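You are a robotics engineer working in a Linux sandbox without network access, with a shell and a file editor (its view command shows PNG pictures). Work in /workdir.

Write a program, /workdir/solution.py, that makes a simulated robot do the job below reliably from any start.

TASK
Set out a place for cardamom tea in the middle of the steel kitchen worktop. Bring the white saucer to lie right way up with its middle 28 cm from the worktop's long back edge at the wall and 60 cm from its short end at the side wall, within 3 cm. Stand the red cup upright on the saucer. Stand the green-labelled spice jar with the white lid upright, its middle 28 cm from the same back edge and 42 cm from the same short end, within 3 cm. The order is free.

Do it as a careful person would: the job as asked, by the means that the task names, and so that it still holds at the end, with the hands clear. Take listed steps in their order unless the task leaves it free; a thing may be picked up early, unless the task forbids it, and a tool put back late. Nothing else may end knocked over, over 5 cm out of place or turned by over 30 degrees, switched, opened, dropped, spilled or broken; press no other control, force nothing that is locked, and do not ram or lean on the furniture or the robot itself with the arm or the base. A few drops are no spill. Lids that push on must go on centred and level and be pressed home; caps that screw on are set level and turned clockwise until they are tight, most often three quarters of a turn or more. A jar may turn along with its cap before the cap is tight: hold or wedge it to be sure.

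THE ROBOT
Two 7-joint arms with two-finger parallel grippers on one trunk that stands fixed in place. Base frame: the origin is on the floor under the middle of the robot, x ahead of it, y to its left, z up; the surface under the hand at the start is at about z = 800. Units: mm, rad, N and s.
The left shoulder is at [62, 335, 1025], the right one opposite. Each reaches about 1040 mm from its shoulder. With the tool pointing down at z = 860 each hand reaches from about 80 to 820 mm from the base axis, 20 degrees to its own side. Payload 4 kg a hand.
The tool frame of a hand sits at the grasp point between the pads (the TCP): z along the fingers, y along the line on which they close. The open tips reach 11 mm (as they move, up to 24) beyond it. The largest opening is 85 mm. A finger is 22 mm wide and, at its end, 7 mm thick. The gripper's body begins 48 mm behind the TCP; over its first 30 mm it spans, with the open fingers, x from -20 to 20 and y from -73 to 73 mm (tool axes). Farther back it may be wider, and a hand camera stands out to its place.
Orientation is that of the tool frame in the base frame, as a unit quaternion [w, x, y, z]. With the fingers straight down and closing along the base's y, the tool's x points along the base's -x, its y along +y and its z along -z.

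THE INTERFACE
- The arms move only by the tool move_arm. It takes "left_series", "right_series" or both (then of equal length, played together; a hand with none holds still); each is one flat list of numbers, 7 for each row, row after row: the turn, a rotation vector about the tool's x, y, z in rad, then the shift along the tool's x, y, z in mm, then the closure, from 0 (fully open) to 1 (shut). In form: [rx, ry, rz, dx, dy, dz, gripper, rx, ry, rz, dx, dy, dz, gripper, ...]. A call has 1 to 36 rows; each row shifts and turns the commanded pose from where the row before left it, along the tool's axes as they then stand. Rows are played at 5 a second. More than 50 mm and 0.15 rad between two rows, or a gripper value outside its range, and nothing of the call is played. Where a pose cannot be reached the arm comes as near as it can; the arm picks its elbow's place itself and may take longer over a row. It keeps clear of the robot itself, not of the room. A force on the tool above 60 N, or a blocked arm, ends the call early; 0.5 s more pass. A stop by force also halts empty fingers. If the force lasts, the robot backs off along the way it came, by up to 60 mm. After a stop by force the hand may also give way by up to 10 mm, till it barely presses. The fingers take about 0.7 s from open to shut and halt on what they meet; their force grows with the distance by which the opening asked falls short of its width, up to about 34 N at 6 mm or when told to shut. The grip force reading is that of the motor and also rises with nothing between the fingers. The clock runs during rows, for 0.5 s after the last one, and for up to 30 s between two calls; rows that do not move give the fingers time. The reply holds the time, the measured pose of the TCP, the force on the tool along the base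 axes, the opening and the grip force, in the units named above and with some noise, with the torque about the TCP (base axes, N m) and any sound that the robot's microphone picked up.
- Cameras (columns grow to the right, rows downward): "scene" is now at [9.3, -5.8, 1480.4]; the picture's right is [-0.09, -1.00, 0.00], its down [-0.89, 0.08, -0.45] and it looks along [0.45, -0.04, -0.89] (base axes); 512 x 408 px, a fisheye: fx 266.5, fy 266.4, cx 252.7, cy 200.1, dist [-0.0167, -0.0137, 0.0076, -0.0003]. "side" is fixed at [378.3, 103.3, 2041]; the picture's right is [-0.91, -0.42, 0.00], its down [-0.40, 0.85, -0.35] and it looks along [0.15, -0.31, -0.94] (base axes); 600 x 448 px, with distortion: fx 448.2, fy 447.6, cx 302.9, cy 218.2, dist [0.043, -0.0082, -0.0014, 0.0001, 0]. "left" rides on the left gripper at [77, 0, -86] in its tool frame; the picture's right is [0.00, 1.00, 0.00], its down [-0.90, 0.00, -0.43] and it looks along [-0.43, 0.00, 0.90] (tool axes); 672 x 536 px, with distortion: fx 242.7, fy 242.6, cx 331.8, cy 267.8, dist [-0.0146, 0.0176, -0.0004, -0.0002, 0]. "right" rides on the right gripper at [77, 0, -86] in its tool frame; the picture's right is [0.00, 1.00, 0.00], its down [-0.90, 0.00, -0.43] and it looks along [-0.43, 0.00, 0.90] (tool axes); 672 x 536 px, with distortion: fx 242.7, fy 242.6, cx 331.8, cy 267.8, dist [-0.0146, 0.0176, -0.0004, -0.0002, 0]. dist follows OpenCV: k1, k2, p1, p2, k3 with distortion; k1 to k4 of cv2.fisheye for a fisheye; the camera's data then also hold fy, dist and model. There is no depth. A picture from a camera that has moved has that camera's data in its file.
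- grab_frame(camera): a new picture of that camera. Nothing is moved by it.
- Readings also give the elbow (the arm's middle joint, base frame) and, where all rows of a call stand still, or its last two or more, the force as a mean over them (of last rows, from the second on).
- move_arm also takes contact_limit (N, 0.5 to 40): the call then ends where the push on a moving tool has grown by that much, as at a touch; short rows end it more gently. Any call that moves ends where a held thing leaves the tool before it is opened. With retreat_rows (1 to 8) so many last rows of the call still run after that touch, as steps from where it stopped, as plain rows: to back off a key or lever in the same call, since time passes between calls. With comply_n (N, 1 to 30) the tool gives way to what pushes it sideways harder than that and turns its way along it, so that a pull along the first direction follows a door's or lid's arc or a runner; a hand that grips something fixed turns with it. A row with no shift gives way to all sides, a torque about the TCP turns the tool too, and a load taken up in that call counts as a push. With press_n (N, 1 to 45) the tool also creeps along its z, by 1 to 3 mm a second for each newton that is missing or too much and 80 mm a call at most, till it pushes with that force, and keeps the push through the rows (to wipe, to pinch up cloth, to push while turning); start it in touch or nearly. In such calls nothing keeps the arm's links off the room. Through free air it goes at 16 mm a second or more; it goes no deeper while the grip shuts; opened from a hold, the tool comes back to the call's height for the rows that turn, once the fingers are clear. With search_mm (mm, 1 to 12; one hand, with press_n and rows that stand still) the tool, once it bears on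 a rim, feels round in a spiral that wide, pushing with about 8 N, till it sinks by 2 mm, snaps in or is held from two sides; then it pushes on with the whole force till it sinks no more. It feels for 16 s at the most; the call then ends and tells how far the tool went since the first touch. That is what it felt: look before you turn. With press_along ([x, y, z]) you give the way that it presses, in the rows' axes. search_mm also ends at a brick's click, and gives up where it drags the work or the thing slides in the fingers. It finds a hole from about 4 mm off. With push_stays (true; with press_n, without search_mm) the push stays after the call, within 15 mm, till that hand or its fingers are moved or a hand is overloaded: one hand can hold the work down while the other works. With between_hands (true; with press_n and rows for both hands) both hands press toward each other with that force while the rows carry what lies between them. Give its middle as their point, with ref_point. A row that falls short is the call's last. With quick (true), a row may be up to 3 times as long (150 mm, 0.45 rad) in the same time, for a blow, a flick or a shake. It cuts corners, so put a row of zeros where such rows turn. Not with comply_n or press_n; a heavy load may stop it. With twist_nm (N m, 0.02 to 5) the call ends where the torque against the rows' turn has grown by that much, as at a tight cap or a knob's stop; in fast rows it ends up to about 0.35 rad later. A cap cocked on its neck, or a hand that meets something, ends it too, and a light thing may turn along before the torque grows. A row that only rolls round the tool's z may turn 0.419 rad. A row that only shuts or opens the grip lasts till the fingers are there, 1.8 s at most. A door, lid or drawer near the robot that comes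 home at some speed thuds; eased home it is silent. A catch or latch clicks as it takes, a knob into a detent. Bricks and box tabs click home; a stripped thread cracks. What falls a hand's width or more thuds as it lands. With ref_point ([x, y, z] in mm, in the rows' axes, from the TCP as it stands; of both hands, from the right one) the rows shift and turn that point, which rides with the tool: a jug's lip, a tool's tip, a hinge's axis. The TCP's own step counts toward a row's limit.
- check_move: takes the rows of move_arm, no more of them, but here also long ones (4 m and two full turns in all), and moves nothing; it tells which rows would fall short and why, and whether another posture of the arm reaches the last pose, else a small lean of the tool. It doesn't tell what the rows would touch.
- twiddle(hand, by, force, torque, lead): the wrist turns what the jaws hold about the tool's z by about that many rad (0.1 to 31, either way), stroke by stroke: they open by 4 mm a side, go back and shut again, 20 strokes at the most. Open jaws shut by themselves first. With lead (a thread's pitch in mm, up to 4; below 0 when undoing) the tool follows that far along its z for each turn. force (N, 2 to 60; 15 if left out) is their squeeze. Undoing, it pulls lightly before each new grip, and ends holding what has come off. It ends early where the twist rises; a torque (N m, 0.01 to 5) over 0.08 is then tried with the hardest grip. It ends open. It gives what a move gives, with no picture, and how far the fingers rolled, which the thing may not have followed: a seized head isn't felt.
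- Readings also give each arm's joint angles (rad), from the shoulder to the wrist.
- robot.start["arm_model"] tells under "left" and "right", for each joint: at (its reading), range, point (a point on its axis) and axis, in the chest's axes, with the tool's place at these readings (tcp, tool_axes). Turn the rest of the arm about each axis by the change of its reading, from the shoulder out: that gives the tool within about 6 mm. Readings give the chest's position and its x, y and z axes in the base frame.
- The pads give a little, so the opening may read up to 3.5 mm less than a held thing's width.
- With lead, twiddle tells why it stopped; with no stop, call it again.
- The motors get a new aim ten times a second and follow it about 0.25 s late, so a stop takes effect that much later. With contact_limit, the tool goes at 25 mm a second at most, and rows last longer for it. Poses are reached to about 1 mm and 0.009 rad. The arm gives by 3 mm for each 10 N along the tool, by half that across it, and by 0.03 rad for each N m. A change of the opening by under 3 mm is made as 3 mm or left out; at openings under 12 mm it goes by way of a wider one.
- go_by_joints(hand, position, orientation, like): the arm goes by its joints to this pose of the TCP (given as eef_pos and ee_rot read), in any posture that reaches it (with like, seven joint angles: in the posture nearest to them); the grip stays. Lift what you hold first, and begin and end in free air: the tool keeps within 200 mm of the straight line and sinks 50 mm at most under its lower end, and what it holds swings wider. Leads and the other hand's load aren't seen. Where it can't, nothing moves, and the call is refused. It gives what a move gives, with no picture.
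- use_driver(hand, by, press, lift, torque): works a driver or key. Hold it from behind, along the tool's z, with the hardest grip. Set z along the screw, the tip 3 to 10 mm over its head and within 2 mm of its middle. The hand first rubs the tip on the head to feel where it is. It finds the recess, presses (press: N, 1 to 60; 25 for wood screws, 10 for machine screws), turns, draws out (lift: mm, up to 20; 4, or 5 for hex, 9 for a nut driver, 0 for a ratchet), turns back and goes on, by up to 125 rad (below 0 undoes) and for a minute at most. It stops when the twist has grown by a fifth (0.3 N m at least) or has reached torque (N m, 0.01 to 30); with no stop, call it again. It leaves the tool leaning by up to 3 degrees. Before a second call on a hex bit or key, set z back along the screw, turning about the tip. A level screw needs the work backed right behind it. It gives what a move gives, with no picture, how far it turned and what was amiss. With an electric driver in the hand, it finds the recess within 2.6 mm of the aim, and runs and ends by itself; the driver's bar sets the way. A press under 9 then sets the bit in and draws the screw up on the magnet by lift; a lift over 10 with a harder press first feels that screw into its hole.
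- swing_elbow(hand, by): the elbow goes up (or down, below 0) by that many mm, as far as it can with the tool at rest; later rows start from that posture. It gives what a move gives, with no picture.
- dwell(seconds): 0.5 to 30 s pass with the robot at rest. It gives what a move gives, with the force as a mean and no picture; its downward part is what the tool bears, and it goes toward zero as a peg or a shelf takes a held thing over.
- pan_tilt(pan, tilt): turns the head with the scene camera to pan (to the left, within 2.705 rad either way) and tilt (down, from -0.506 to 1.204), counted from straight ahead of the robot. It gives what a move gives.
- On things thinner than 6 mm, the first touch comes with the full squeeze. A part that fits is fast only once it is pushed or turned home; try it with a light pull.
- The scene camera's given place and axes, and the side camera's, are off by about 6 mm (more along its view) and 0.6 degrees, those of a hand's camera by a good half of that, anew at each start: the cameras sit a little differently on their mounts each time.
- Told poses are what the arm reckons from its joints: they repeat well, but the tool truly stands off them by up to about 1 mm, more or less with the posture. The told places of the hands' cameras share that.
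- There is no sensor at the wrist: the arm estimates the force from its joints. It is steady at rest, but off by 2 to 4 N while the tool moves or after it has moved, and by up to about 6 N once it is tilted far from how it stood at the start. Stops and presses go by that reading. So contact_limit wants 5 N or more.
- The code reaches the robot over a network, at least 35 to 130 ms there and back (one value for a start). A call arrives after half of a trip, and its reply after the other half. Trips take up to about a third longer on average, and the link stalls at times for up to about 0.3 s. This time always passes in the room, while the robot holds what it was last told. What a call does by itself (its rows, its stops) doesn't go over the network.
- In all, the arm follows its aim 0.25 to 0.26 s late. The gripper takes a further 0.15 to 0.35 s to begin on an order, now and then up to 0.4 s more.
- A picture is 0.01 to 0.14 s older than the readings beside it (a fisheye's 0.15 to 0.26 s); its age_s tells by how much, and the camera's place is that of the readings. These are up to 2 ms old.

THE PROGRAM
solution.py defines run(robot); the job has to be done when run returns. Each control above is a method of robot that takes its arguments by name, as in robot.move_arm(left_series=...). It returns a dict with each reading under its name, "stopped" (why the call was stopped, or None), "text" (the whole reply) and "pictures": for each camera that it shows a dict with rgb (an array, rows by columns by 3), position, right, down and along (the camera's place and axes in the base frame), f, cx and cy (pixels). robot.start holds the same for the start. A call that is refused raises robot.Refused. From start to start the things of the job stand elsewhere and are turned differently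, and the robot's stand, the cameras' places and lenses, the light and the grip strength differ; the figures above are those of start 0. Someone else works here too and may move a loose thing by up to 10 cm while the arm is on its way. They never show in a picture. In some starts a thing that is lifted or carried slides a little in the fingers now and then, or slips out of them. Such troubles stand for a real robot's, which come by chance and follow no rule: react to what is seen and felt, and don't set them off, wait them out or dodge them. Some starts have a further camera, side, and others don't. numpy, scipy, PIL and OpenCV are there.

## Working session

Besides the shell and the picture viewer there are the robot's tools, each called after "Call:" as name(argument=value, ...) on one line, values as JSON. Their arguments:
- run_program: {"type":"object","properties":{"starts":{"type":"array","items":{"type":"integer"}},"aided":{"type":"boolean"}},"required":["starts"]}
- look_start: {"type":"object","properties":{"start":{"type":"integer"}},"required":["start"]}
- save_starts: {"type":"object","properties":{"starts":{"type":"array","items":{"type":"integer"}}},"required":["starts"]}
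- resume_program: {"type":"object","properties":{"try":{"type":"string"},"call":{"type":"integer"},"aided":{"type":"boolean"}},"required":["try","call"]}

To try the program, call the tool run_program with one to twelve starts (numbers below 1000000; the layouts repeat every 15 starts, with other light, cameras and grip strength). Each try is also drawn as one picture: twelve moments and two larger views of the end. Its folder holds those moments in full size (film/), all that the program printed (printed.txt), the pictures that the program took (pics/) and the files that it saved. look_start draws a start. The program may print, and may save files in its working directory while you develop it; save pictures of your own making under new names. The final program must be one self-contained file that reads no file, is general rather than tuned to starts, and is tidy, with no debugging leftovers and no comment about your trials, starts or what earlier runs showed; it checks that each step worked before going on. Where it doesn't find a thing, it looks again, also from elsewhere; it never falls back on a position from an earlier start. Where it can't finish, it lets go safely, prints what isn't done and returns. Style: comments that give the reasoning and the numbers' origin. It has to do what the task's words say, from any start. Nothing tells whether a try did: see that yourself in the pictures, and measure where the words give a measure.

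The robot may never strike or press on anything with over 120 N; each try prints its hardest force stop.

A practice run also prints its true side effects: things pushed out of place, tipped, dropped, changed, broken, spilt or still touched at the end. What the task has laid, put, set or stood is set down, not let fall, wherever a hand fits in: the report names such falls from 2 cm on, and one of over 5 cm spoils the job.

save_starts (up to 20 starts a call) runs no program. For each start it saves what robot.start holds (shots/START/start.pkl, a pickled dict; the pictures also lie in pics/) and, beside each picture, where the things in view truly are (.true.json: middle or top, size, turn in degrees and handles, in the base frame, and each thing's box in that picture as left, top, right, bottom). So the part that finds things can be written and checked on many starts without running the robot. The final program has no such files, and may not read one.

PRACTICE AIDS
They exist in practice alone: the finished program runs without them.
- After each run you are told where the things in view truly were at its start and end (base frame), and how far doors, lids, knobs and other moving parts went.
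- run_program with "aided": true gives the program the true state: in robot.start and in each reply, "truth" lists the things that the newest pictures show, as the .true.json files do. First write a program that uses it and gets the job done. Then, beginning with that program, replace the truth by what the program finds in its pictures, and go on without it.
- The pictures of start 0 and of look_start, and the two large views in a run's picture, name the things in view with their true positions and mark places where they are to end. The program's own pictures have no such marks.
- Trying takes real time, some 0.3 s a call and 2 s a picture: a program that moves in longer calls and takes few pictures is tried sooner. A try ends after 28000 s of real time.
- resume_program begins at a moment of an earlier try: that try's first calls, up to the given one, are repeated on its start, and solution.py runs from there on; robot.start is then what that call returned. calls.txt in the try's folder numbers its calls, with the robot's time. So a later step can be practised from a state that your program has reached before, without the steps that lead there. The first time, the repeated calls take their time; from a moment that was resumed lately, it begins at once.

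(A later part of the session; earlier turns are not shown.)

```bash
cd /workdir && cat dev/log.py dev/build.sh; cat dev/off.py; cat dev/show.py; ls runs
```

```text
# ===== development logging =====
import pickle as _pk, time as _t, traceback as _tb, io as _io, sys as _sys
np.set_printoptions(suppress=True, precision=1, linewidth=200)
_N={'saucer':'saucer','cup':'cup','cardamom jar':'jar','hand soap bottle':'bottle'}
_OUT=[];_SHORT=[]
def _log(*a):
    _OUT.append(' '.join(str(x) for x in a))
_print=print
def print(*a):
    _log('!!',*a); _SHORT.append(' '.join(str(x) for x in a)[:90])
class _R:
    def __init__(s,r): s.r=r; s.start=r.start; s.Refused=r.Refused; s.log=[]; s.truth={}; s.job=None; s.n=0; s.maxf=0; s.take(r.start)
    def take(s,rep):
        for t in rep.get('truth',[]):
            if t['name'] in _N and t['centre'][2]<1300: s.truth[_N[t['name']]]=dict(t,n=s.n)
            elif t['name'] in('kitchen counter','dish cloth'): s.truth[t['name']]=t
    def __getattr__(s,k):
        def f(**kw):
            s.n+=1
            try: rep=getattr(s.r,k)(**kw)
            except s.Refused as e: _log(s.n,k,'REFUSED',e); raise
            s.take(rep)
            if k=='grab_frame':
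                j=s.job; p=dict(rep['pictures'][kw['camera']]); p['rgb']=cv2.imencode('.png',p['rgb'])[1]
                s.log.append(dict(n=s.n,cam=kw['camera'],pic=p,rd={a:b for a,b in j.readings.items() if a not in('pictures','truth','text','arm_model')},truth=dict(s.truth),things={a:tuple(b) for a,b in j.things.items()},by=_sys._getframe(2).f_code.co_name))
                _log(s.n,'pic',kw['camera'],s.log[-1]['by'],*[f"{a}:{t['centre']}t{t['tilt']}" for a,t in s.truth.items() if a in JOB and t['n']==s.n])
            elif k in('move_arm','go_by_joints'):
                h=kw.get('hand') or ('left' if 'left_series' in kw else 'right'); s.maxf=max(s.maxf,norm(np.array(rep[h+'_contact_force'])))
                _log(s.n,k[:4],h,'t',rep['time_s'],rep[h+'_eef_pos'],'F',rep[h+'_contact_force'],'w',rep[h+'_grip_width'],rep[h+'_grasp_force'],('dq %.2f'%np.abs(np.array(kw['like'])-rep[h+'_joint angles']).max()) if 'like' in kw else '',(rep['stopped'] or '')[:130],*[l for l in rep['text'].split('\n') if 'sound' in l or 'heard' in l])
            return {a:b for a,b in rep.items() if a!='truth'}
        return f
_look=Job.look;_exec=Job.execute;_surv=Job.survey;_init=Job.__init__
def _i(self,robot): _init(self,robot); robot.job=self
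def _l(self,view,*a,**k):
    old=dict(self.things); r=_look(self,view,*a,**k); o=[]
    for n in r:
        p=self.things[n]; t=self.robot.truth.get(n); c=p.foot+p.axis*PROFILES[n][0]/2
        o.append(f"{n}{'*' if p is not old.get(n) else ''}{' LYING' if p.axis[2]<.9 else ''} e{p.error:.0f} "+(f"d{c-t['centre']}" if t else f"{c}"))
    _log('   look',view.name,*o); return r
def _e(self,p):
    top=self.worktop;f=lambda R:(round(np.degrees(wrap(heading_of(R[:,2])-top.heading))),round(np.degrees(np.arccos(-R[2,2]))))
    _log(f'PLAN {p.name} {p.arm.side} c{p.cost:.1f} {f(p.take)}->{f(p.leave)} from{top.local(self.things[p.name].foot)} via{top.local(p.route)[:,:2].round().astype(int).tolist()} to{top.local(p.goal.foot)} ax{self.things[p.name].axis[2]:.1f}->{p.goal.axis[2]:.1f}')
    return _exec(self,p)
def _s(self):
    _surv(self); t=self.robot.truth.get('kitchen counter')
    _log('FRAME',self.worktop.point(550,270)-(t['top'] if t else 0),np.degrees(self.worktop.heading))
_ll=Load.look;_lw=Load.lower
def _l2(self,v): _ll(self,v); _log('   slip',self.arm.axes@self.slip,'err',self.pose.foot+45*self.pose.axis-self.arm.robot.truth[self.name]['centre'])
def _l3(self): r=_lw(self); _log('   lowered',round(r,1)); return r
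Load.look=_l2;Load.lower=_l3
Job.look=_l;Job.execute=_e;Job.survey=_s;Job.__init__=_i
_run=run
def run(robot):
    r=_R(robot); t=_t.process_time()
    try: _run(r)
    except Exception: _SHORT.append(_tb.format_exc()); _log(_tb.format_exc())
    _log('cpu',round(_t.process_time()-t),'maxF',round(r.maxf,1),'mount',{a:b.shift for a,b in r.job.mounts.items()})
    try:
        c=r.truth['kitchen counter'];w=Worktop((0,0),np.radians(c['yaw'])+np.pi,0);e=lambda n:w.local(np.array(r.truth[n]['centre'])-c['top'])[:2]+(550,270)
        print('END',*[f'{n} {norm(e(n)-GOALS[n]):.0f}' for n in GOALS],f"cup {norm(e('cup')-e('saucer')):.0f}",'tilt',[r.truth[n]['tilt'] for n in JOB],'F',round(r.maxf))
    except Exception as x: print(repr(x))
    open('trace.txt','w').write('\n'.join(_OUT)+'\n'); _print('\n'.join(_SHORT[-8:]))
    _pk.dump(dict(start={a:b for a,b in robot.start.items() if a!='pictures'},log=r.log),open('log.pkl','wb'))
#!/bin/sh
# build.sh [suffix]: core.py for offline tests; solution.py = core (+ dev suffix)
cd /workdir; cat src/*.py > dev/core.py
if [ -n "$1" ]; then [ "$1" = final ] && cp dev/core.py solution.py || cat dev/core.py "$@" > solution.py; fi
from core import *
import lib,pickle,glob,json,time
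from PIL import Image
np.set_printoptions(suppress=True,linewidth=170,precision=2)
class FR:
    def __init__(s,st): s.start=st
def mkarms(st,rd=None):
    rd=dict(st,**(rd or {})); return {k:Arm(FR(st),k,rd) for k in ('left','right')}
def true_top(s):
    o,A=lib.frame(s); return Worktop(o,heading_of(A[0]),0)
def grid(ims,cols,w=None,name='o'):
    if w: ims=[cv2.resize(i,(w,int(w*ims[0].shape[0]/ims[0].shape[1])),interpolation=cv2.INTER_AREA) for i in ims]
    ims=list(ims)+[ims[0]*0]*(-len(ims)%cols)
    Image.fromarray(np.vstack([np.hstack(ims[i:i+cols]) for i in range(0,len(ims),cols)])).save(f'/workdir/pics/{name}.png')
def showmask(v,rgb):
    im=rgb.copy(); cv2.drawContours(im,cv2.findContours((v.free<.5).astype(np.uint8),cv2.RETR_LIST,1)[0],-1,(255,0,255),1); return im
NAMES={'saucer':'saucer','cup':'cup','cardamom jar':'jar','hand soap bottle':'bottle'}
def true_things(s):
    return {NAMES[k]:Pose(np.array(t['centre'][:2]+[800.]),UP,4) for k,t in lib.truth(s).items() if k in NAMES}
def desc(p,top):
    f=lambda R:(round(np.degrees(wrap(heading_of(R[:,2])-top.heading))),round(np.degrees(np.arccos(-R[2,2]))))
    return f'{p.name} {p.arm.side} c{p.cost:.1f} {f(p.take)}->{f(p.leave)} via{top.local(p.route).round().astype(int).tolist()}'
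def load(run):
    D=pickle.load(open(f'/workdir/runs/{run}/log.pkl','rb')); D['s']=int(run.split('start')[1]); D['by']={e['n']:e for e in D['log']}; D['run']=run; return D
def rawview(D,e,sh=np.zeros(3)):
    p=dict(e['pic']); p['rgb']=cv2.imdecode(p['rgb'],1); A=mkarms(D['start'],e['rd'])
    v=View(e['cam'],p,A,sh); v.rgb=p['rgb']; v.arms=A; return v
def mounts(D):
    if 'M' not in D:
        D['M']={k:Mount(None) for k in('left','right')};D['H']={'left':[],'right':[]}
        for e in D['log']:
            k=e['cam']
            if k in D['M'] and e['rd'][k+'_grip_width']>83 and len(D['H'][k])<6:
                v=rawview(D,e);m=D['M'][k];m.arm=v.arms[k];m.refine(v);D['H'][k].append(m.shift)
    return D['M']
def mkview(D,e): return rawview(D,e,mounts(D)[e['cam']].shift if e['cam'] in('left','right') else 0)
def draw(im,v,name,foot,axis,col=(255,0,255)):
    for pts,_,c in [outline(name,np.array([foot],float),np.array([axis],float),v.position)]:
        for x,y in v.project(pts[c>0]): cv2.circle(im,(int(round(x)),int(round(y))),1,col,-1)
def tfoot(e,n): t=e['truth'][n]; return np.array(t['centre'][:2]+[t['foot_top_z'][0]])
# show.py W run:n,n,... : logged pictures
from off import *
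import sys
ims=[]
for a in sys.argv[3:]:
    r,ns=a.split(':'); D=load(r)
    for n in ns.split(','):
        e=D['by'][int(n)]; im=cv2.resize(cv2.imdecode(e['pic']['rgb'],1),(672,536)); cv2.putText(im,f"{D['s']}#{n}",(5,30),0,1,(255,255,0),2); ims.append(im)
grid(ims,int(sys.argv[2]),int(sys.argv[1]))
002_start0
003_start20
003_start21
003_start22
003_start26
004_start0
004_start12
004_start5
005_start30
005_start31
005_start32
005_start34
005_start36
005_start37
005_start40
005_start42
005_start44
006_start42
007_start30
007_start34
007_start36
007_start37
007_start42
007_start44
```

```bash
cd /workdir && cut -c1-170 runs/007_start34/trace.txt | head -120
```

```text
2 pic scene head_view saucer:[608.0, -179.0, 808.0]t0 cup:[733.0, -574.0, 845.0]t0 jar:[534.0, -779.0, 845.0]t0
4 pic scene head_view saucer:[608.0, -179.0, 808.0]t0 cup:[733.0, -574.0, 845.0]t0 jar:[534.0, -779.0, 845.0]t0
6 pic scene head_view saucer:[608.0, -179.0, 808.0]t0 cup:[733.0, -574.0, 845.0]t0 jar:[534.0, -779.0, 845.0]t0
   look scene saucer* e26 d[-1.5 -3.3  0. ] cup* e35 d[-2.6 -0.6  0. ] jar* e35 d[-2.3  2.4  0. ] bottle* e40 [ 922.3 -470.1  885. ]
   look scene saucer* e25 d[-4.6  2.4  0. ] cup* e35 d[-7.   7.8  0. ] jar* e36 d[-5.4 12.7  0. ] bottle* e39 [ 915.6 -462.1  885. ]
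   look scene saucer* e26 d[-11.3   6.4   0. ]
7 go_b right t 14.5 [590.5, -591.8, 1072.8] F [1.9, -3.8, 1.2] w 85.2 0.1 dq 0.04 
8 pic right hand_view saucer:[608.0, -179.0, 808.0]t0 cup:[733.0, -574.0, 845.0]t0 jar:[534.0, -779.0, 845.0]t0
   look right cup* e5 d[-1.3  2.1  0. ] jar* e5 d[0.8 2.4 0. ] bottle* e7 d[3.6 4.8 0. ]
FRAME [-0.6  3.7  0. ] 89.9
9 go_b left t 20.9 [482.1, 196.0, 1423.5] F [0.6, -0.1, -1.0] w 85.2 0.1 dq 0.06 
10 go_b left t 24.1 [356.3, 615.3, 1377.3] F [2.3, -0.3, -1.8] w 85.2 0.0 dq 0.01 
11 go_b left t 26.4 [387.8, 908.8, 1050.2] F [1.6, 0.5, 0.1] w 85.2 0.1 dq 0.02 
12 go_b right t 30.8 [546.7, -301.7, 1005.1] F [2.2, -2.0, -0.4] w 85.2 0.1 dq 0.01 
13 pic right hand_view saucer:[608.0, -179.0, 808.0]t0 cup:[733.0, -574.0, 845.0]t0 jar:[534.0, -779.0, 845.0]t0
   look right saucer* e4 d[-1.  -1.2  0. ] cup e5 d[-1.3  2.1  0. ]
PLAN jar right c4.3 (-168, 40)->(-153, 40) from[ 69.4 463.8 800. ] via[[213, 456], [332, 394]] to[420. 280. 800.] ax1.0->1.0
14 go_b right t 36.0 [553.1, -464.3, 998.7] F [1.9, -0.3, 0.1] w 85.2 0.0 dq 0.04 
15 go_b right t 38.7 [508.7, -720.0, 987.5] F [3.8, -2.3, 0.1] w 85.2 0.0 dq 0.01 
16 go_b right t 39.8 [527.9, -742.8, 965.7] F [4.1, -2.9, 0.9] w 85.2 0.0 dq 0.01 
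17 pic right confirm saucer:[608.0, -179.0, 808.0]t0 cup:[733.0, -574.0, 845.0]t0 jar:[534.0, -779.0, 845.0]t0
   look right jar* e4 d[-0.   1.1  0. ]
18 move right t 41.6 [530.0, -760.0, 914.9] F [4.3, -2.6, 0.3] w 85.2 0.1  
19 pic right confirm saucer:[608.0, -179.0, 808.0]t0 cup:[733.0, -574.0, 845.0]t0 jar:[579.0, -701.0, 845.0]t0
   look right
20 move right t 43.7 [526.6, -744.2, 966.4] F [4.2, -3.9, -0.8] w 85.2 0.1  
21 pic right execute saucer:[608.0, -179.0, 808.0]t0 cup:[733.0, -574.0, 845.0]t0 jar:[584.0, -692.0, 845.0]t0
   look right
!! Planning again: the jar is not to be seen
23 pic scene head_view saucer:[608.0, -179.0, 808.0]t0 cup:[733.0, -574.0, 845.0]t0 jar:[584.0, -692.0, 845.0]t0
   look scene saucer e4 d[-1.  -1.2  0. ] cup e5 d[-1.3  2.1  0. ] bottle e7 d[3.6 4.8 0. ]
24 pic side search saucer:[608.0, -179.0, 808.0]t0 cup:[733.0, -574.0, 845.0]t0 jar:[584.0, -692.0, 845.0]t0
   look side saucer e4 d[-1.  -1.2  0. ] cup e5 d[-1.3  2.1  0. ] bottle e7 d[3.6 4.8 0. ]
25 go_b right t 51.2 [634.9, -647.6, 1248.3] F [4.3, -5.8, 0.7] w 85.2 0.1 dq 0.04 
26 go_b left t 57.0 [471.5, 547.5, 1590.8] F [2.9, 0.0, -0.1] w 85.2 0.1 dq 0.06 
27 go_b left t 60.4 [474.5, 16.3, 1613.7] F [-0.1, 1.3, 0.8] w 85.2 0.1 dq 0.05 
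28 go_b left t 62.9 [593.7, -211.1, 1007.6] F [1.1, 2.1, 0.0] w 85.2 0.0 dq 0.03 
29 pic left hand_view saucer:[608.0, -179.0, 808.0]t0 cup:[733.0, -574.0, 845.0]t0 jar:[584.0, -692.0, 845.0]t0
   look left saucer* e4 d[ 3.4 -1.6  0. ]
30 go_b right t 67.5 [511.4, -508.9, 1113.5] F [4.2, -2.0, 1.3] w 85.2 0.1 dq 0.05 
31 pic right hand_view saucer:[608.0, -179.0, 808.0]t0 cup:[733.0, -574.0, 845.0]t0 jar:[584.0, -692.0, 845.0]t0
   look right cup* e5 d[-2.   2.1  0. ] jar* e5 d[-0.6  3.1  0. ] bottle* e8 d[2.7 3.4 0. ]
PLAN jar right c3.1 (-123, 20)->(-108, 20) from[157.1 415.3 800. ] via[[271, 424], [361, 378]] to[420. 280. 800.] ax1.0->1.0
32 go_b left t 74.2 [530.0, -226.2, 1207.4] F [0.8, 1.7, 0.2] w 85.2 0.0 dq 0.05 
33 go_b left t 76.7 [500.8, -120.4, 1671.9] F [-0.7, 0.1, 1.5] w 85.2 0.1 dq 0.01 
34 go_b left t 78.8 [508.6, -39.3, 1806.2] F [-0.5, -1.2, 3.6] w 85.2 0.1 dq 0.09 
35 go_b right t 82.3 [567.1, -678.5, 976.1] F [1.9, -1.2, 1.4] w 85.2 0.1 dq 0.01 
36 pic right confirm saucer:[608.0, -179.0, 808.0]t0 cup:[733.0, -574.0, 845.0]t0 jar:[584.0, -692.0, 845.0]t0
   look right cup* e5 d[-0.3  0.3  0. ] jar* e4 d[0.2 0.8 0. ]
37 move right t 84.1 [576.4, -685.8, 914.3] F [2.6, -2.2, 2.1] w 85.2 0.0  
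38 pic right confirm saucer:[608.0, -179.0, 808.0]t0 cup:[733.0, -574.0, 845.0]t0 jar:[584.0, -692.0, 845.0]t0
   look right cup e5 d[-0.3  0.3  0. ] jar* e3 d[0.2 0.4 0. ]
39 move right t 87.5 [583.8, -690.7, 857.2] F [1.2, -1.8, 1.3] w 85.2 0.1  
40 move right t 88.7 [583.8, -691.5, 857.9] F [0.9, -2.3, 2.7] w 72.0 22.1  
41 pic right carry saucer:[608.0, -179.0, 808.0]t0 cup:[733.0, -574.0, 845.0]t0 jar:[584.0, -692.0, 845.0]t0
42 move right t 90.3 [584.0, -691.3, 877.2] F [3.1, -2.3, -4.4] w 72.0 21.8  
43 pic right watch saucer:[608.0, -179.0, 808.0]t0 cup:[733.0, -574.0, 845.0]t0 jar:[584.0, -692.0, 864.0]t0
   slip [ 0.  -0.1  1.3] err [0.4 0.5 1.6]
   look right cup e5 d[-0.3  0.3  0. ]
44 move right t 92.3 [581.0, -652.7, 879.7] F [1.3, -2.6, 3.2] w 71.6 3.3  
45 pic right watch saucer:[608.0, -179.0, 808.0]t0 cup:[733.0, -574.0, 845.0]t0 jar:[581.0, -653.0, 845.0]t0
   slip [ -0.4   0.5 -24.7] err [-0.1  0.7 -2.9]
   look right cup e5 d[-0.3  0.3  0. ]
46 move right t 94.3 [581.1, -652.6, 879.9] F [1.9, -2.6, 0.1] w 71.2 21.7  stopped in row 4 (right hand): the force on the tool changed by as much as was asked; the comm
47 move right t 95.7 [581.2, -652.6, 879.9] F [3.4, -2.9, -1.0] w 71.2 21.6  stopped in row 4 (right hand): the force on the tool changed by as much as was asked; the com
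   lowered -2.9
48 move right t 96.8 [581.2, -652.6, 880.1] F [3.6, -2.3, 0.2] w 85.2 0.0  
49 move right t 98.4 [568.5, -644.6, 976.5] F [2.4, -1.9, 0.8] w 85.2 0.0  
50 pic right execute saucer:[608.0, -179.0, 808.0]t0 cup:[733.0, -574.0, 845.0]t0 jar:[581.0, -653.0, 845.0]t0
   look right cup* e5 d[-0.5  0.1  0. ] jar* e4 d[0.2 1.  0. ]
!! Planning again: the jar slipped
PLAN jar right c2.9 (-108, 10)->(-108, 10) from[194.1 417.5 800. ] via[[300, 423], [377, 377]] to[420. 280. 800.] ax1.0->1.0
51 go_b right t 104.6 [571.4, -648.8, 979.7] F [0.8, -1.1, -0.3] w 85.2 0.0 dq 0.01 
52 pic right confirm saucer:[608.0, -179.0, 808.0]t0 cup:[733.0, -574.0, 845.0]t0 jar:[581.0, -653.0, 845.0]t0
   look right cup* e4 d[-0.9 -0.3  0. ] jar* e4 d[0.2 1.  0. ]
53 move right t 106.5 [576.1, -650.1, 915.1] F [2.3, -1.8, 1.8] w 85.2 0.0  
54 pic right confirm saucer:[608.0, -179.0, 808.0]t0 cup:[733.0, -574.0, 845.0]t0 jar:[581.0, -653.0, 845.0]t0
   look right cup* e7 d[-1.4 -1.2  0. ] jar* e3 d[0.6 1.  0. ]
55 move right t 110.4 [581.5, -652.1, 852.3] F [1.3, -0.6, 1.8] w 85.2 0.1  
56 move right t 111.5 [582.1, -652.8, 855.8] F [1.3, -1.4, 3.8] w 74.0 21.2  
57 pic right carry saucer:[608.0, -179.0, 808.0]t0 cup:[733.0, -574.0, 845.0]t0 jar:[581.0, -653.0, 845.0]t0
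58 move right t 113.3 [581.8, -652.5, 872.9] F [0.5, -0.8, -4.3] w 73.2 21.5  
59 pic right watch saucer:[608.0, -179.0, 808.0]t0 cup:[733.0, -574.0, 845.0]t0 jar:[581.0, -652.0, 861.0]t0
   slip [ 0.6 -0.8 -0.8] err [ 0.9 -0.4  0.3]
   look right cup e7 d[-1.4 -1.2  0. ]
60 move right t 114.7 [581.1, -645.2, 872.6] F [3.2, -1.3, -3.2] w 73.2 21.7  
61 pic right watch saucer:[608.0, -179.0, 808.0]t0 cup:[733.0, -574.0, 845.0]t0 jar:[580.0, -645.0, 861.0]t0
   slip [ 0.3 -0.7 -2.1] err [ 0.9  0.  -1.3]
   look right cup e7 d[-1.4 -1.2  0. ]
62 move right t 119.6 [575.0, -546.4, 873.6] F [3.0, -3.0, 2.2] w 69.6 23.1  
63 pic right watch saucer:[608.0, -179.0, 808.0]t0 cup:[733.0, -574.0, 845.0]t0 jar:[576.0, -547.0, 845.0]t0
   slip [  1.8  -0.3 -18.2] err [ 0.3  1.2 -0.4]
   look right
64 move right t 122.0 [574.7, -546.6, 873.5] F [0.8, -1.8, 0.9] w 69.6 22.3  stopped in row 4 (right hand): the force on the tool changed by as much as was asked; the com
65 move right t 123.3 [574.9, -546.8, 873.5] F [2.3, -1.0, -0.2] w 69.6 22.2  stopped in row 3 (right hand): the force on the tool changed by as much as was asked; the co
   lowered -0.7
66 move right t 124.7 [574.8, -546.8, 873.4] F [1.8, -0.8, -0.3] w 84.8 0.1  
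67 move right t 126.4 [567.2, -543.5, 979.4] F [3.1, -1.5, -0.3] w 84.8 0.0  
68 pic right execute saucer:[608.0, -179.0, 808.0]t0 cup:[733.0, -574.0, 845.0]t0 jar:[576.0, -547.0, 845.0]t0
   look right saucer e4 d[ 3.4 -1.6  0. ] cup* e6 d[-2.   0.4  0. ] jar* e4 d[-0.1  0.4  0. ]
!! Planning again: the jar slipped
PLAN jar right c2.0 (-93, 20)->(-93, 20) from[299.5 423.1 800. ] via[[339, 376], [380, 327]] to[420. 280. 800.] ax1.0->1.0
69 go_b right t 132.7 [557.0, -545.2, 976.7] F [3.5, -1.6, -0.1] w 84.8 0.2 dq 0.01 
70 pic right confirm saucer:[608.0, -179.0, 808.0]t0 cup:[733.0, -574.0, 845.0]t0 jar:[576.0, -547.0, 845.0]t0
   look right saucer e4 d[ 3.4 -1.6  0. ] cup* e4 d[-1.6  0.8  0. ] jar* e4 d[-0.1  0.4  0. ]
71 move right t 134.5 [566.1, -546.1, 915.0] F [0.5, -1.3, 1.8] w 84.8 0.1  
72 pic right confirm saucer:[608.0, -179.0, 808.0]t0 cup:[733.0, -574.0, 845.0]t0 jar:[576.0, -547.0, 845.0]t0
   look right cup* e6 d[-1.3  0.6  0. ] jar* e3 d[0.7 0.  0. ]
73 move right t 138.1 [575.2, -546.5, 857.4] F [1.1, -1.9, 0.9] w 84.8 0.0  
74 move right t 139.2 [575.3, -547.0, 858.2] F [1.3, -1.8, 3.0] w 71.6 22.6  
75 pic right carry saucer:[608.0, -179.0, 808.0]t0 cup:[733.0, -574.0, 845.0]t0 jar:[576.0, -547.0, 845.0]t0
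76 move right t 140.8 [575.6, -547.0, 877.3] F [2.5, -0.7, -1.9] w 71.6 22.9  
77 pic right watch saucer:[608.0, -179.0, 808.0]t0 cup:[733.0, -574.0, 845.0]t0 jar:[577.0, -547.0, 864.0]t0
   slip [-0.5 -0.   1.6] err [-0.5  0.   1.7]
   look right cup* e8 d[-1.8  0.2  0. ]
78 move right t 144.3 [646.8, -486.3, 876.9] F [-0.4, -0.8, -1.9] w 71.6 22.8  
79 pic right watch saucer:[608.0, -179.0, 808.0]t0 cup:[733.0, -574.0, 845.0]t0 jar:[648.0, -487.0, 864.0]t0
   slip [-0. -0. -0.] err [ 0.1  0.7 -0.3]
   look right cup* e4 d[-0.4  1.1  0. ]
80 move right t 148.0 [718.6, -426.3, 877.2] F [2.6, -1.8, -2.3] w 71.6 22.4  
```

```bash
cd /workdir && grep -v "   look\| pic " runs/007_start36/trace.txt | cut -c1-150 | head -100
```

```text
7 go_b right t 14.9 [921.6, -169.2, 1148.8] F [-2.2, -1.6, -0.8] w 85.2 0.1 dq 0.04 
9 go_b right t 17.2 [949.7, -190.3, 1092.3] F [-2.1, -0.5, 0.3] w 85.2 0.0 dq 0.03 
FRAME [-0.2  1.   0. ] 134.4
13 go_b right t 24.0 [776.8, -255.7, 968.5] F [-0.6, -1.8, -0.3] w 85.2 0.2 dq 0.01 
15 go_b left t 29.8 [226.7, 251.3, 1154.2] F [0.8, 1.3, -1.8] w 85.2 0.1 dq 0.07 
16 go_b left t 34.2 [208.8, 557.8, 1147.0] F [0.2, -0.3, -0.6] w 85.2 0.0 dq 0.09 
17 go_b left t 36.8 [-87.5, 798.4, 1081.8] F [0.3, 0.2, -1.9] w 85.2 0.1 dq 0.07 
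18 go_b right t 42.4 [553.6, 310.8, 1024.0] F [-1.2, -0.3, -0.1] w 85.2 0.1 dq 0.02 
20 go_b right t 47.1 [597.6, 105.7, 1033.0] F [-0.6, 0.6, 0.3] w 85.2 0.0 dq 0.03 
PLAN jar right c3.1 (-123, 70)->(-108, 70) from[253.8 461.3 800. ] via[[309, 401], [365, 340]] to[420. 280. 800.] ax1.0->1.0
22 go_b right t 53.1 [698.5, 84.0, 1162.0] F [-1.8, -0.6, -0.7] w 85.2 0.0 dq 0.01 
23 go_b right t 56.8 [884.7, -105.3, 1129.6] F [-1.7, -0.5, -1.4] w 85.2 0.1 dq 0.05 
24 go_b right t 58.4 [883.6, -193.0, 940.1] F [-0.9, 0.6, -0.4] w 85.2 0.0 dq 0.01 
26 move right t 60.2 [896.9, -189.3, 915.6] F [-2.1, -1.9, -1.8] w 85.2 0.0  
28 move right t 64.8 [937.8, -181.0, 845.4] F [-1.6, 0.0, -0.8] w 85.2 0.1  
29 move right t 66.5 [937.7, -181.1, 845.7] F [-1.2, 0.0, -0.2] w 69.6 27.9  
31 move right t 68.1 [937.4, -181.0, 865.5] F [-1.8, -1.4, -4.9] w 69.6 28.5  
   slip [ 0.8  0.2 -0.9] err [ 1.  -0.3 -1.1]
33 move right t 70.7 [941.8, -129.8, 866.2] F [-0.7, -1.5, -3.5] w 70.8 0.4  
   slip [ -1.8  -0.4 -20.4] err [-0.3 -0.6  0.1]
35 move right t 73.2 [941.5, -130.1, 865.1] F [-0.1, -1.9, -2.2] w 69.6 29.0  stopped in row 5 (right hand): the force on the tool changed by as much 
36 move right t 74.6 [941.9, -130.0, 865.2] F [0.0, -1.4, -1.8] w 69.6 28.7  stopped in row 4 (right hand): the force on the tool changed by as much a
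   lowered -1.1
37 move right t 75.8 [941.2, -130.3, 865.2] F [-0.9, -1.1, -1.5] w 85.2 0.1  
38 move right t 77.4 [898.4, -141.6, 940.4] F [-0.3, -0.8, -1.5] w 85.2 0.1  
!! Planning again: the jar slipped
PLAN jar right c2.9 (-108, 60)->(-108, 60) from[289.7 423.6 800. ] via[[333, 376], [377, 327]] to[420. 280. 800.] ax1.0->1.0
40 go_b right t 82.2 [872.8, -21.4, 1138.4] F [-1.4, 0.2, -0.4] w 85.2 0.0 dq 0.02 
41 go_b right t 83.8 [879.9, -31.2, 1153.5] F [-1.1, 0.0, -1.5] w 85.2 0.0 dq 0.04 
42 go_b right t 85.9 [901.4, -149.4, 950.0] F [-0.8, -0.8, 0.1] w 85.2 0.2 dq 0.04 
44 move right t 88.3 [917.3, -143.2, 915.0] F [-1.8, -1.4, -0.4] w 85.2 0.1  
46 move right t 91.8 [940.8, -130.9, 862.8] F [-0.8, -1.1, -0.2] w 85.2 0.2  
47 move right t 93.6 [940.7, -131.0, 862.7] F [-0.2, -0.8, -0.4] w 69.2 28.3  
49 move right t 95.1 [940.7, -130.6, 881.9] F [-0.4, -0.4, -4.2] w 69.2 28.0  
   slip [-0.  0.  0.] err [-0.1 -0.9  0.2]
51 move right t 99.2 [947.1, -30.9, 882.2] F [-0.3, -1.0, -3.6] w 69.2 28.8  
   slip [ 0.2  0.8 -1.1] err [-0.5 -0.4 -0.6]
53 move right t 103.6 [953.5, 61.8, 881.1] F [-1.2, -0.2, -4.3] w 69.2 28.4  
   slip [-0.  0. -0.] err [-0.3 -1.4  0.4]
55 move right t 107.7 [954.8, 62.5, 862.7] F [-1.5, -1.7, 0.3] w 69.2 28.3  stopped in row 13 (right hand): the force on the tool changed by as much a
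   lowered -0.1
56 move right t 109.6 [953.7, 63.2, 860.8] F [-0.9, -1.6, -0.5] w 85.2 0.0  
57 move right t 111.1 [914.1, 42.7, 946.0] F [-0.8, -1.0, -1.1] w 85.2 0.0  
PLAN saucer left c5.1 (-48, 30)->(-123, 20) from[951.3 264.9 800. ] via[[835, 270], [716, 275]] to[600. 280. 800.] ax1.0->1.0
59 go_b right t 118.4 [926.4, -160.0, 1121.3] F [-1.7, -0.4, -0.9] w 85.2 0.0 dq 0.05 
!! Planning again: no free way for the left arm
PLAN saucer left c5.4 (-93, 30)->(-123, 20) from[951.3 264.9 800. ] via[[835, 270], [716, 275]] to[600. 280. 800.] ax1.0->1.0
60 go_b left t 136.0 [192.4, 654.8, 1045.6] F [-1.0, 0.4, -1.2] w 85.2 0.0 dq 0.30 
61 go_b left t 139.5 [284.5, 396.0, 1028.6] F [-0.8, 0.1, -1.0] w 85.2 0.0 dq 0.00 
62 go_b left t 143.9 [250.6, 177.7, 958.3] F [-0.6, 1.8, -0.3] w 85.2 0.1 dq 0.11 
63 go_b left t 146.1 [566.5, 430.6, 971.8] F [0.1, -1.6, -1.2] w 85.2 0.1 dq 0.01 
65 move left t 148.4 [574.8, 444.8, 914.9] F [0.4, -1.3, -0.2] w 85.2 0.0  
67 move left t 150.8 [574.4, 444.2, 915.0] F [0.1, -0.8, -1.2] w 22.0 0.0  
68 move left t 152.6 [590.4, 457.1, 852.1] F [0.5, 0.7, -1.9] w 22.0 0.0  
69 move left t 155.7 [590.1, 457.2, 829.6] F [0.9, 0.7, 0.9] w 22.0 0.2  stopped in row 13 (left hand): the force on the tool changed by as much as wa
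70 move left t 158.3 [669.1, 365.8, 829.4] F [-2.6, 1.0, 2.6] w 22.4 0.4  
72 move left t 161.3 [642.7, 350.1, 973.3] F [0.5, -0.1, -2.8] w 22.0 0.2  
73 move left t 163.1 [642.7, 350.3, 973.2] F [0.9, -0.4, -1.3] w 85.2 0.0  
!! Planning again: the saucer did not follow the fingertips
PLAN saucer left c5.0 (-63, 30)->(-123, 20) from[888.8 273.8 800. ] via[[794, 276], [695, 278]] to[600. 280. 800.] ax1.0->1.0
75 go_b left t 170.7 [493.3, 141.6, 1012.7] F [0.5, -0.2, -0.5] w 85.2 0.0 dq 0.02 
76 go_b left t 172.5 [485.5, 164.3, 1012.8] F [0.0, 0.3, -1.1] w 85.2 0.1 dq 0.01 
77 go_b left t 175.1 [618.4, 368.4, 972.1] F [0.1, 0.3, -0.6] w 85.2 0.2 dq 0.01 
79 move left t 177.0 [621.9, 382.9, 915.1] F [-0.7, 0.1, -0.8] w 85.2 0.1  
81 move left t 179.7 [621.5, 382.6, 915.4] F [-0.6, 0.3, -1.0] w 22.0 0.1  
82 move left t 181.4 [627.6, 401.7, 852.0] F [-0.2, -0.3, -0.1] w 22.0 0.1  
83 move left t 184.6 [627.8, 401.1, 830.2] F [0.1, 0.1, -1.3] w 22.0 0.1  stopped in row 13 (left hand): the force on the tool changed by as much as w
84 move left t 187.6 [694.2, 333.4, 830.2] F [-2.0, 1.7, 2.9] w 22.0 0.1  
86 move left t 191.3 [762.5, 261.9, 830.3] F [-1.4, 1.3, 2.6] w 22.0 0.1  
88 move left t 195.0 [829.0, 193.0, 830.0] F [-2.1, 1.4, 3.0] w 22.0 0.2  
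90 move left t 196.9 [828.0, 175.4, 830.2] F [1.3, 0.4, 2.8] w 22.0 0.1  
92 move left t 200.0 [804.9, 170.7, 975.6] F [0.5, -0.4, -1.6] w 22.0 0.1  
93 move left t 201.4 [804.9, 170.7, 975.8] F [0.5, -0.4, -1.6] w 84.8 0.0  
PLAN cup left c1.7 (-153, 40)->(-138, 40) from[571.3 412.8 800. ] via[[581, 368], [591, 323]] to[600.  278.4 804. ] ax1.0->1.0
95 go_b left t 209.8 [719.7, 90.1, 966.2] F [0.7, -0.2, -0.3] w 84.8 0.1 dq 0.03 
97 move left t 211.4 [735.9, 85.6, 914.5] F [0.0, -0.6, -0.5] w 84.8 0.0  
99 move left t 214.9 [751.4, 80.6, 859.7] F [0.0, -0.6, 0.4] w 84.8 0.0  
100 move left t 216.2 [751.4, 80.7, 860.1] F [-0.2, -0.4, 0.7] w 64.8 28.9  
102 move left t 218.7 [751.4, 80.7, 888.0] F [-0.9, -0.8, -1.9] w 64.8 28.5  
   slip [-0.4  0.8  1.2] err [0.5 1.4 1.1]
104 move left t 221.0 [772.6, 111.9, 887.5] F [0.1, -1.3, -1.0] w 64.8 28.7  
   slip [-1.1  0.3  1.2] err [-0.1  0.3  0.6]
106 move left t 224.9 [827.6, 194.2, 887.6] F [-0.2, -0.4, -2.3] w 64.8 28.7  
   slip [-0.6  0.1  1.2] err [0.4 0.6 0.7]
108 move left t 228.9 [828.4, 193.7, 864.2] F [0.3, -0.7, -0.4] w 64.8 28.4  stopped in row 14 (left hand): the force on the tool changed by as much a
   lowered 5.2
109 move left t 230.3 [827.3, 194.5, 864.1] F [-0.6, -0.7, -1.2] w 85.2 0.1  
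110 move left t 232.2 [795.2, 195.8, 966.1] F [0.3, -0.8, -2.1] w 85.2 0.1  
112 go_b left t 236.0 [760.7, 147.8, 990.4] F [0.0, -0.7, -1.5] w 85.2 0.1 dq 0.02 
114 go_b left t 239.9 [509.7, 144.9, 1378.9] F [1.0, -0.1, -1.7] w 85.2 0.0 dq 0.03 
cpu 67 maxF 5.4 mount {'left': array([-1.1, -1.4,  0.7]), 'right': array([-3.5, -0.2,  6.7])}
!! END saucer 2 jar 1 cup 1 tilt [0, 0, 0] F 5
```

```bash
cd /workdir && grep -v "   look\| pic \|slip" runs/007_start44/trace.txt | cut -c1-150 | head -60
```

```text
7 move left t 10.7 [456.5, 395.0, 925.4] F [1.1, 0.2, 0.5] w 85.1 0.1  
8 move left t 12.7 [398.0, 336.8, 925.8] F [3.2, -0.3, -0.4] w 85.1 0.1  
9 go_b right t 20.5 [921.1, -164.9, 1149.2] F [-0.1, -1.2, 0.6] w 85.1 0.1 dq 0.04 
FRAME [-5.2  3.1  0. ] 135.4
13 go_b right t 26.9 [876.4, -368.4, 992.8] F [0.7, 0.6, 0.8] w 85.1 0.1 dq 0.03 
15 go_b left t 30.4 [467.5, 231.2, 1027.4] F [0.5, 0.1, -1.1] w 85.1 0.1 dq 0.05 
16 go_b left t 36.2 [504.2, 225.4, 1123.8] F [0.9, -0.6, -0.5] w 85.1 0.1 dq 0.03 
17 go_b left t 38.8 [501.5, 349.0, 1085.9] F [0.1, -3.7, -0.7] w 85.1 0.0 dq 0.01 
19 go_b left t 43.8 [591.3, 165.0, 1019.0] F [1.2, -0.1, -1.0] w 85.1 0.1 dq 0.02 
PLAN jar right c3.1 (-124, 70)->(-109, 70) from[235.7 471.9 800. ] via[[297, 409], [359, 343]] to[420. 280. 800.] ax1.0->1.0
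21 go_b right t 49.4 [905.7, -420.0, 1008.0] F [-1.1, 0.6, 2.5] w 85.1 0.1 dq 0.01 
22 go_b right t 52.7 [924.0, -315.6, 988.3] F [0.5, -1.7, 0.5] w 85.1 0.0 dq 0.02 
23 go_b right t 54.3 [890.0, -210.6, 940.5] F [0.1, -1.5, 2.5] w 85.1 0.0 dq 0.01 
25 move right t 56.1 [906.5, -208.2, 914.5] F [-0.3, -0.4, 1.7] w 85.1 0.0  
27 move right t 60.9 [945.6, -200.2, 846.2] F [0.9, -0.7, 1.8] w 85.1 0.1  
28 move right t 62.8 [945.5, -199.9, 846.1] F [0.6, 0.1, 1.8] w 69.5 40.6  
30 move right t 64.6 [945.3, -200.2, 865.9] F [0.3, -0.6, -2.7] w 69.5 40.3  
32 move right t 68.4 [945.4, -125.9, 865.8] F [0.9, -0.8, -1.7] w 69.5 40.4  
34 move right t 72.6 [946.6, -28.4, 865.5] F [0.3, -2.8, -2.5] w 69.5 40.4  
36 move right t 76.6 [947.9, 66.8, 865.8] F [1.5, 0.4, -1.2] w 69.5 39.9  
38 move right t 80.4 [948.6, 66.8, 847.4] F [-0.6, -0.9, 2.3] w 69.2 38.7  stopped in row 12 (right hand): the force on the tool changed by as much as
   lowered 1.2
39 move right t 81.8 [948.5, 66.8, 847.4] F [-0.5, -0.7, 2.9] w 85.1 0.1  
40 move right t 83.6 [899.1, 41.8, 941.0] F [0.7, -0.9, -0.7] w 85.1 0.0  
PLAN saucer left c4.9 (-34, 30)->(-109, 30) from[1001.5  366.6  800. ] via[[894, 221], [758, 191]] to[600. 280. 800.] ax1.0->1.0
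42 go_b right t 93.6 [864.3, -280.2, 1283.1] F [0.8, -1.0, 1.5] w 85.1 0.0 dq 0.00 
43 go_b left t 97.3 [482.9, 379.2, 971.6] F [2.5, -3.5, 0.8] w 85.1 0.1 dq 0.02 
45 move left t 99.3 [477.3, 395.3, 914.9] F [2.6, -1.3, 2.6] w 85.1 0.0  
47 move left t 101.9 [477.2, 395.4, 915.5] F [1.8, -2.8, 1.9] w 22.4 0.1  
48 move left t 103.7 [473.8, 415.1, 852.5] F [2.8, -2.4, 0.6] w 22.4 0.1  
49 move left t 106.7 [474.1, 414.6, 830.4] F [0.3, -1.7, 0.6] w 22.4 0.0  stopped in row 12 (left hand): the force on the tool changed by as much as w
50 move left t 110.6 [653.4, 440.9, 830.3] F [0.4, -3.6, 4.0] w 22.4 0.1  
52 move left t 114.5 [770.3, 365.9, 830.3] F [0.0, -0.4, 2.3] w 22.4 0.0  
54 move left t 119.1 [819.2, 191.7, 830.1] F [1.0, -1.0, 6.3] w 22.4 0.0  
56 move left t 121.8 [829.2, 175.7, 830.2] F [1.0, 0.6, 4.2] w 22.4 0.0  
58 move left t 124.7 [799.6, 160.8, 970.4] F [1.2, -2.9, 1.0] w 22.4 0.1  
59 move left t 126.5 [800.1, 160.8, 970.9] F [1.1, -2.4, -0.1] w 85.1 0.0  
PLAN cup right c2.3 (-94, 50)->(-94, 50) from[764.  377.6 800. ] via[[710, 345], [655, 311]] to[601.4 277.9 804. ] ax1.0->1.0
!! Planning again: no free way for the left arm
PLAN cup right c2.4 (-79, 60)->(-94, 60) from[764.  377.6 800. ] via[[710, 345], [655, 311]] to[601.4 277.9 804. ] ax1.0->1.0
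61 go_b left t 159.4 [646.4, 63.1, 1603.9] F [-1.9, 2.2, -0.8] w 85.1 0.1 dq 0.02 
62 go_b right t 162.7 [611.3, 200.7, 950.3] F [-0.9, 0.0, -0.8] w 85.1 0.1 dq 0.01 
64 move right t 165.6 [618.0, 212.8, 915.9] F [1.2, 0.2, 1.1] w 85.1 0.0  
66 move right t 170.8 [633.7, 238.0, 859.5] F [1.5, -1.3, 1.8] w 85.1 0.1  
67 move right t 172.7 [633.8, 237.8, 859.9] F [0.9, -2.1, 3.5] w 65.2 41.1  
69 move right t 174.7 [633.1, 237.8, 886.6] F [0.6, -0.1, 1.1] w 65.2 40.9  
71 move right t 178.8 [724.7, 217.9, 886.1] F [-0.5, -0.4, 0.8] w 65.2 40.7  
73 move right t 183.8 [821.0, 195.9, 887.3] F [-0.7, 0.6, -1.2] w 65.2 40.8  
75 move right t 188.3 [822.2, 196.4, 863.7] F [1.0, -1.7, 0.0] w 65.2 40.7  stopped in row 14 (right hand): the force on the tool changed by as much a
   lowered 3.7
76 move right t 189.7 [822.1, 196.0, 863.5] F [0.2, -1.1, 1.3] w 85.1 0.0  
77 move right t 191.5 [789.9, 167.3, 949.7] F [0.7, -1.3, 1.8] w 85.1 0.1  
79 go_b right t 194.1 [832.0, 116.5, 1016.4] F [0.1, 0.6, -0.3] w 85.1 0.1 dq 0.06 
80 go_b right t 196.2 [820.9, 99.5, 1061.5] F [-0.3, -1.1, 1.1] w 85.1 0.1 dq 0.04 
81 go_b right t 197.6 [775.3, 145.8, 1032.3] F [-0.8, -1.1, -0.1] w 85.1 0.1 dq 0.02 
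cpu 67 maxF 6.5 mount {'left': array([ 0.1,  0.9, -1.2]), 'right': array([-1.9, -0.5,  4.7])}
!! END saucer 8 jar 5 cup 2 tilt [0, 0, 0] F 6
```

```bash
cd /workdir && awk '/^63 /,/^75 /' runs/007_start36/trace.txt | cut -c1-170; cd dev; python show.py 336 4 007_start36:64,66,71,74
```

```text
63 go_b left t 146.1 [566.5, 430.6, 971.8] F [0.1, -1.6, -1.2] w 85.2 0.1 dq 0.01 
64 pic left confirm saucer:[590.0, 457.0, 808.0]t0 cup:[752.0, 81.0, 845.0]t0 jar:[956.0, 64.0, 845.0]t0
   look left saucer* e4 d[1.3 2.3 0. ] bottle* e7 d[5.6 1.2 0. ]
65 move left t 148.4 [574.8, 444.8, 914.9] F [0.4, -1.3, -0.2] w 85.2 0.0  
66 pic left confirm saucer:[590.0, 457.0, 808.0]t0 cup:[752.0, 81.0, 845.0]t0 jar:[956.0, 64.0, 845.0]t0
   look left saucer* e3 d[1.7 1.9 0. ] bottle e7 d[5.6 1.2 0. ]
67 move left t 150.8 [574.4, 444.2, 915.0] F [0.1, -0.8, -1.2] w 22.0 0.0  
68 move left t 152.6 [590.4, 457.1, 852.1] F [0.5, 0.7, -1.9] w 22.0 0.0  
69 move left t 155.7 [590.1, 457.2, 829.6] F [0.9, 0.7, 0.9] w 22.0 0.2  stopped in row 13 (left hand): the force on the tool changed by as much as was asked; the command
70 move left t 158.3 [669.1, 365.8, 829.4] F [-2.6, 1.0, 2.6] w 22.4 0.4  
71 pic left slide saucer:[631.0, 400.0, 817.0]t19 cup:[752.0, 81.0, 845.0]t0 jar:[956.0, 64.0, 845.0]t0
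   look left saucer* e5 d[ 0.7  1.7 -9. ]
72 move left t 161.3 [642.7, 350.1, 973.3] F [0.5, -0.1, -2.8] w 22.0 0.2  
73 move left t 163.1 [642.7, 350.3, 973.2] F [0.9, -0.4, -1.3] w 85.2 0.0  
74 pic left execute saucer:[628.0, 403.0, 808.0]t0 cup:[752.0, 81.0, 845.0]t0 jar:[956.0, 64.0, 845.0]t0
   look left cup e4 d[ 0.8 -1.7  0. ] saucer* e4 d[2.  0.4 0. ] bottle* e6 d[3.7 2.5 0. ]
!! Planning again: the saucer did not follow the fingertips
PLAN saucer left c5.0 (-63, 30)->(-123, 20) from[888.8 273.8 800. ] via[[794, 276], [695, 278]] to[600. 280. 800.] ax1.0->1.0
75 go_b left t 170.7 [493.3, 141.6, 1012.7] F [0.5, -0.2, -0.5] w 85.2 0.0 dq 0.02 
```

View /workdir/pics/o.png

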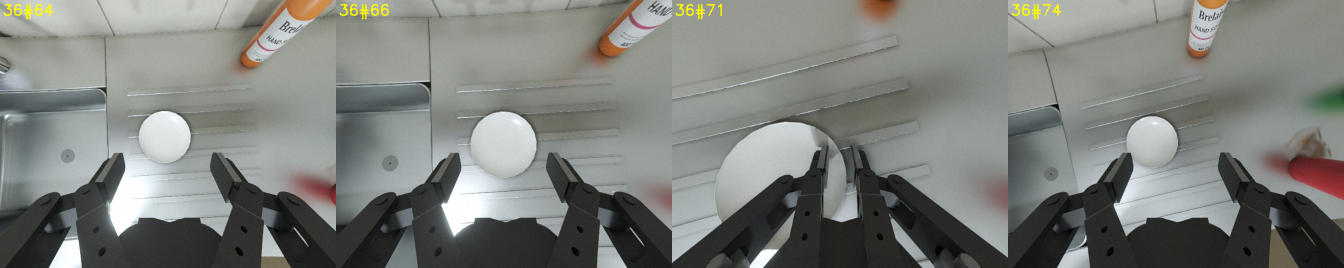

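```bash
cd /workdir/dev && cat sub.py t17.py ev.py; cat ../runs/007_start36/calls.txt | sed -n 55,72p | cut -c1-150
```

```text
def sub(p,*prs):
    s=open('/workdir/src/'+p).read()
    for a,b in zip(prs[::2],prs[1::2]):
        assert s.count(a)==1,(p,a,s.count(a)); s=s.replace(a,b)
    open('/workdir/src/'+p,'w').write(s)
def between(p,a,b,new):
    s=open('/workdir/src/'+p).read(); i=s.index(a); j=s.index(b,i) if b else len(s)
    open('/workdir/src/'+p,'w').write(s[:i]+new+s[j:])
from off import *
D=load('005_start44');top=true_top(44);ims=[]
for e in D['log']:
    t=e['truth']['jar']
    if t['tilt']<5: continue
    v=mkview(D,e);ax=lying_axis('jar',np.radians(44.));ft=np.array(t['centre'])-45*ax-2*UP;g=best_fit(v,'jar',ft,ax,1)
    if g.in_sight>.6 and not find_thing(v,'jar',top,{}):
        F=fit_fallen(v,'jar',spot_of('jar',g),False);print(e['n'],[(np.array(f[:3]),bool(has_its_colours(v,'jar',f))) for f in F],[(v.locate(p,845)-t['centre'])[:2].round() for p in patch_pixels(v,'jar')])
        im=v.rgb.copy();draw(im,v,'jar',F[0].foot,F[0].axis);ims.append(cv2.resize(cv2.getRectSubPix(im,(120,120),tuple(v.project(np.array(t['centre'])))),(240,240)))
if ims: grid(ims[:6],6)
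# score the finder on logged pictures: without prior, and with the truth as prior
from off import *
import core,sys,collections
bad=[];C=collections.Counter();E=collections.defaultdict(list);t0=time.time();N=0
for run in sys.argv[2:]:
    D=load(run.split('/')[-1]);top=true_top(D['s'])
    for e in D['log'][::int(sys.argv[1])]:
        if e['by'] in('carry','watch'): continue
        v=mkview(D,e);N+=1
        T={n:Pose(tfoot(e,n),UP,25 if not v.on_hand else 5) for n in PROFILES if n in e['truth']}
        if 'bottle' in D['log'][-1]['truth']: T['bottle']=Pose(tfoot(D['log'][-1],'bottle'),UP,5)
        for n in T:
            if n in e['truth'] and (e['truth'][n]['tilt']>5 or T[n].foot[2]>808): continue
            vis=best_fit(v,n,T[n].foot[None],UP[None],1).in_sight
            for mode,known in (('blind',{k:p for k,p in T.items() if k=='saucer' and n=='cup'}),('prior',T)):
                f=find_thing(v,n,top,known); lim=max(2*v.error_at(T[n].foot),8)
                r='ok' if f and norm(f.foot-T[n].foot)<lim and upright(f) else 'LYING' if f and not upright(f) else 'FALSE' if f else 'MISS' if vis>.7 else 'hidden'
                C[n,mode,r]+=1
                if r=='ok': E[n,v.on_hand].append((norm(f.foot-T[n].foot)/v.error_at(f.foot),f.score,f.edged))
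                if r.isupper() and (n,mode,r)!=('saucer','blind','FALSE'):
                    c=fit_standing(v,n,T[n].foot);c=[(n,c,has_its_colours(v,n,c))]
                    txt=f"{D['s']}#{e['n']} {n} {mode} {r} "+(f"{np.array(f[:3])}" if f else f"{np.array(c[0][1][:3])}{c[0][2]}" if c else 'noseed')
                    if mode=='blind' and r=='MISS' and n in('jar','bottle'): continue
                    im=v.rgb.copy(); ft=f.foot if f else c[0][1].foot if c else T[n].foot; draw(im,v,n,ft,f.axis if f else UP)
                    x,y=v.project(ft+30*UP).astype(int); h=int(np.clip(90/v.pixel_size(ft),40,130)); im=cv2.resize(cv2.getRectSubPix(im,(2*h,2*h),(float(x),float(y))),(250,250))
                    cv2.putText(im,txt[:txt.find(r)+5],(2,12),0,.42,(255,255,0)); cv2.putText(im,txt[txt.find(r)+5:],(2,26),0,.42,(255,255,0)); bad.append((r,n=='bottle',im))
print(N,round(time.time()-t0));
for n in PROFILES: print(n,{k[1:]:c for k,c in sorted(C.items()) if k[0]==n and k[2]!='hidden'})
for k,x in sorted(E.items()): x=np.array(x); print(k,'err/σ',np.percentile(x[:,0],[50,95,100]),'score',np.percentile(x[:,1],[0,5,50]),'edged',np.percentile(x[:,2],[0,5,50]))
bad.sort(key=lambda b:b[:2])
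if bad: grid([b[2] for b in bad[::max(1,len(bad)//18)][:18]],6)
55 107.7 s move_arm
56 109.6 s move_arm
57 111.1 s move_arm
58 111.2 s grab_frame
59 118.4 s go_by_joints
60 136.0 s go_by_joints
61 139.5 s go_by_joints
62 143.9 s go_by_joints
63 146.1 s go_by_joints
64 146.1 s grab_frame
65 148.4 s move_arm
66 148.4 s grab_frame
67 150.8 s move_arm
68 152.6 s move_arm
69 155.7 s move_arm
70 158.3 s move_arm
71 158.3 s grab_frame
72 161.3 s move_arm
```

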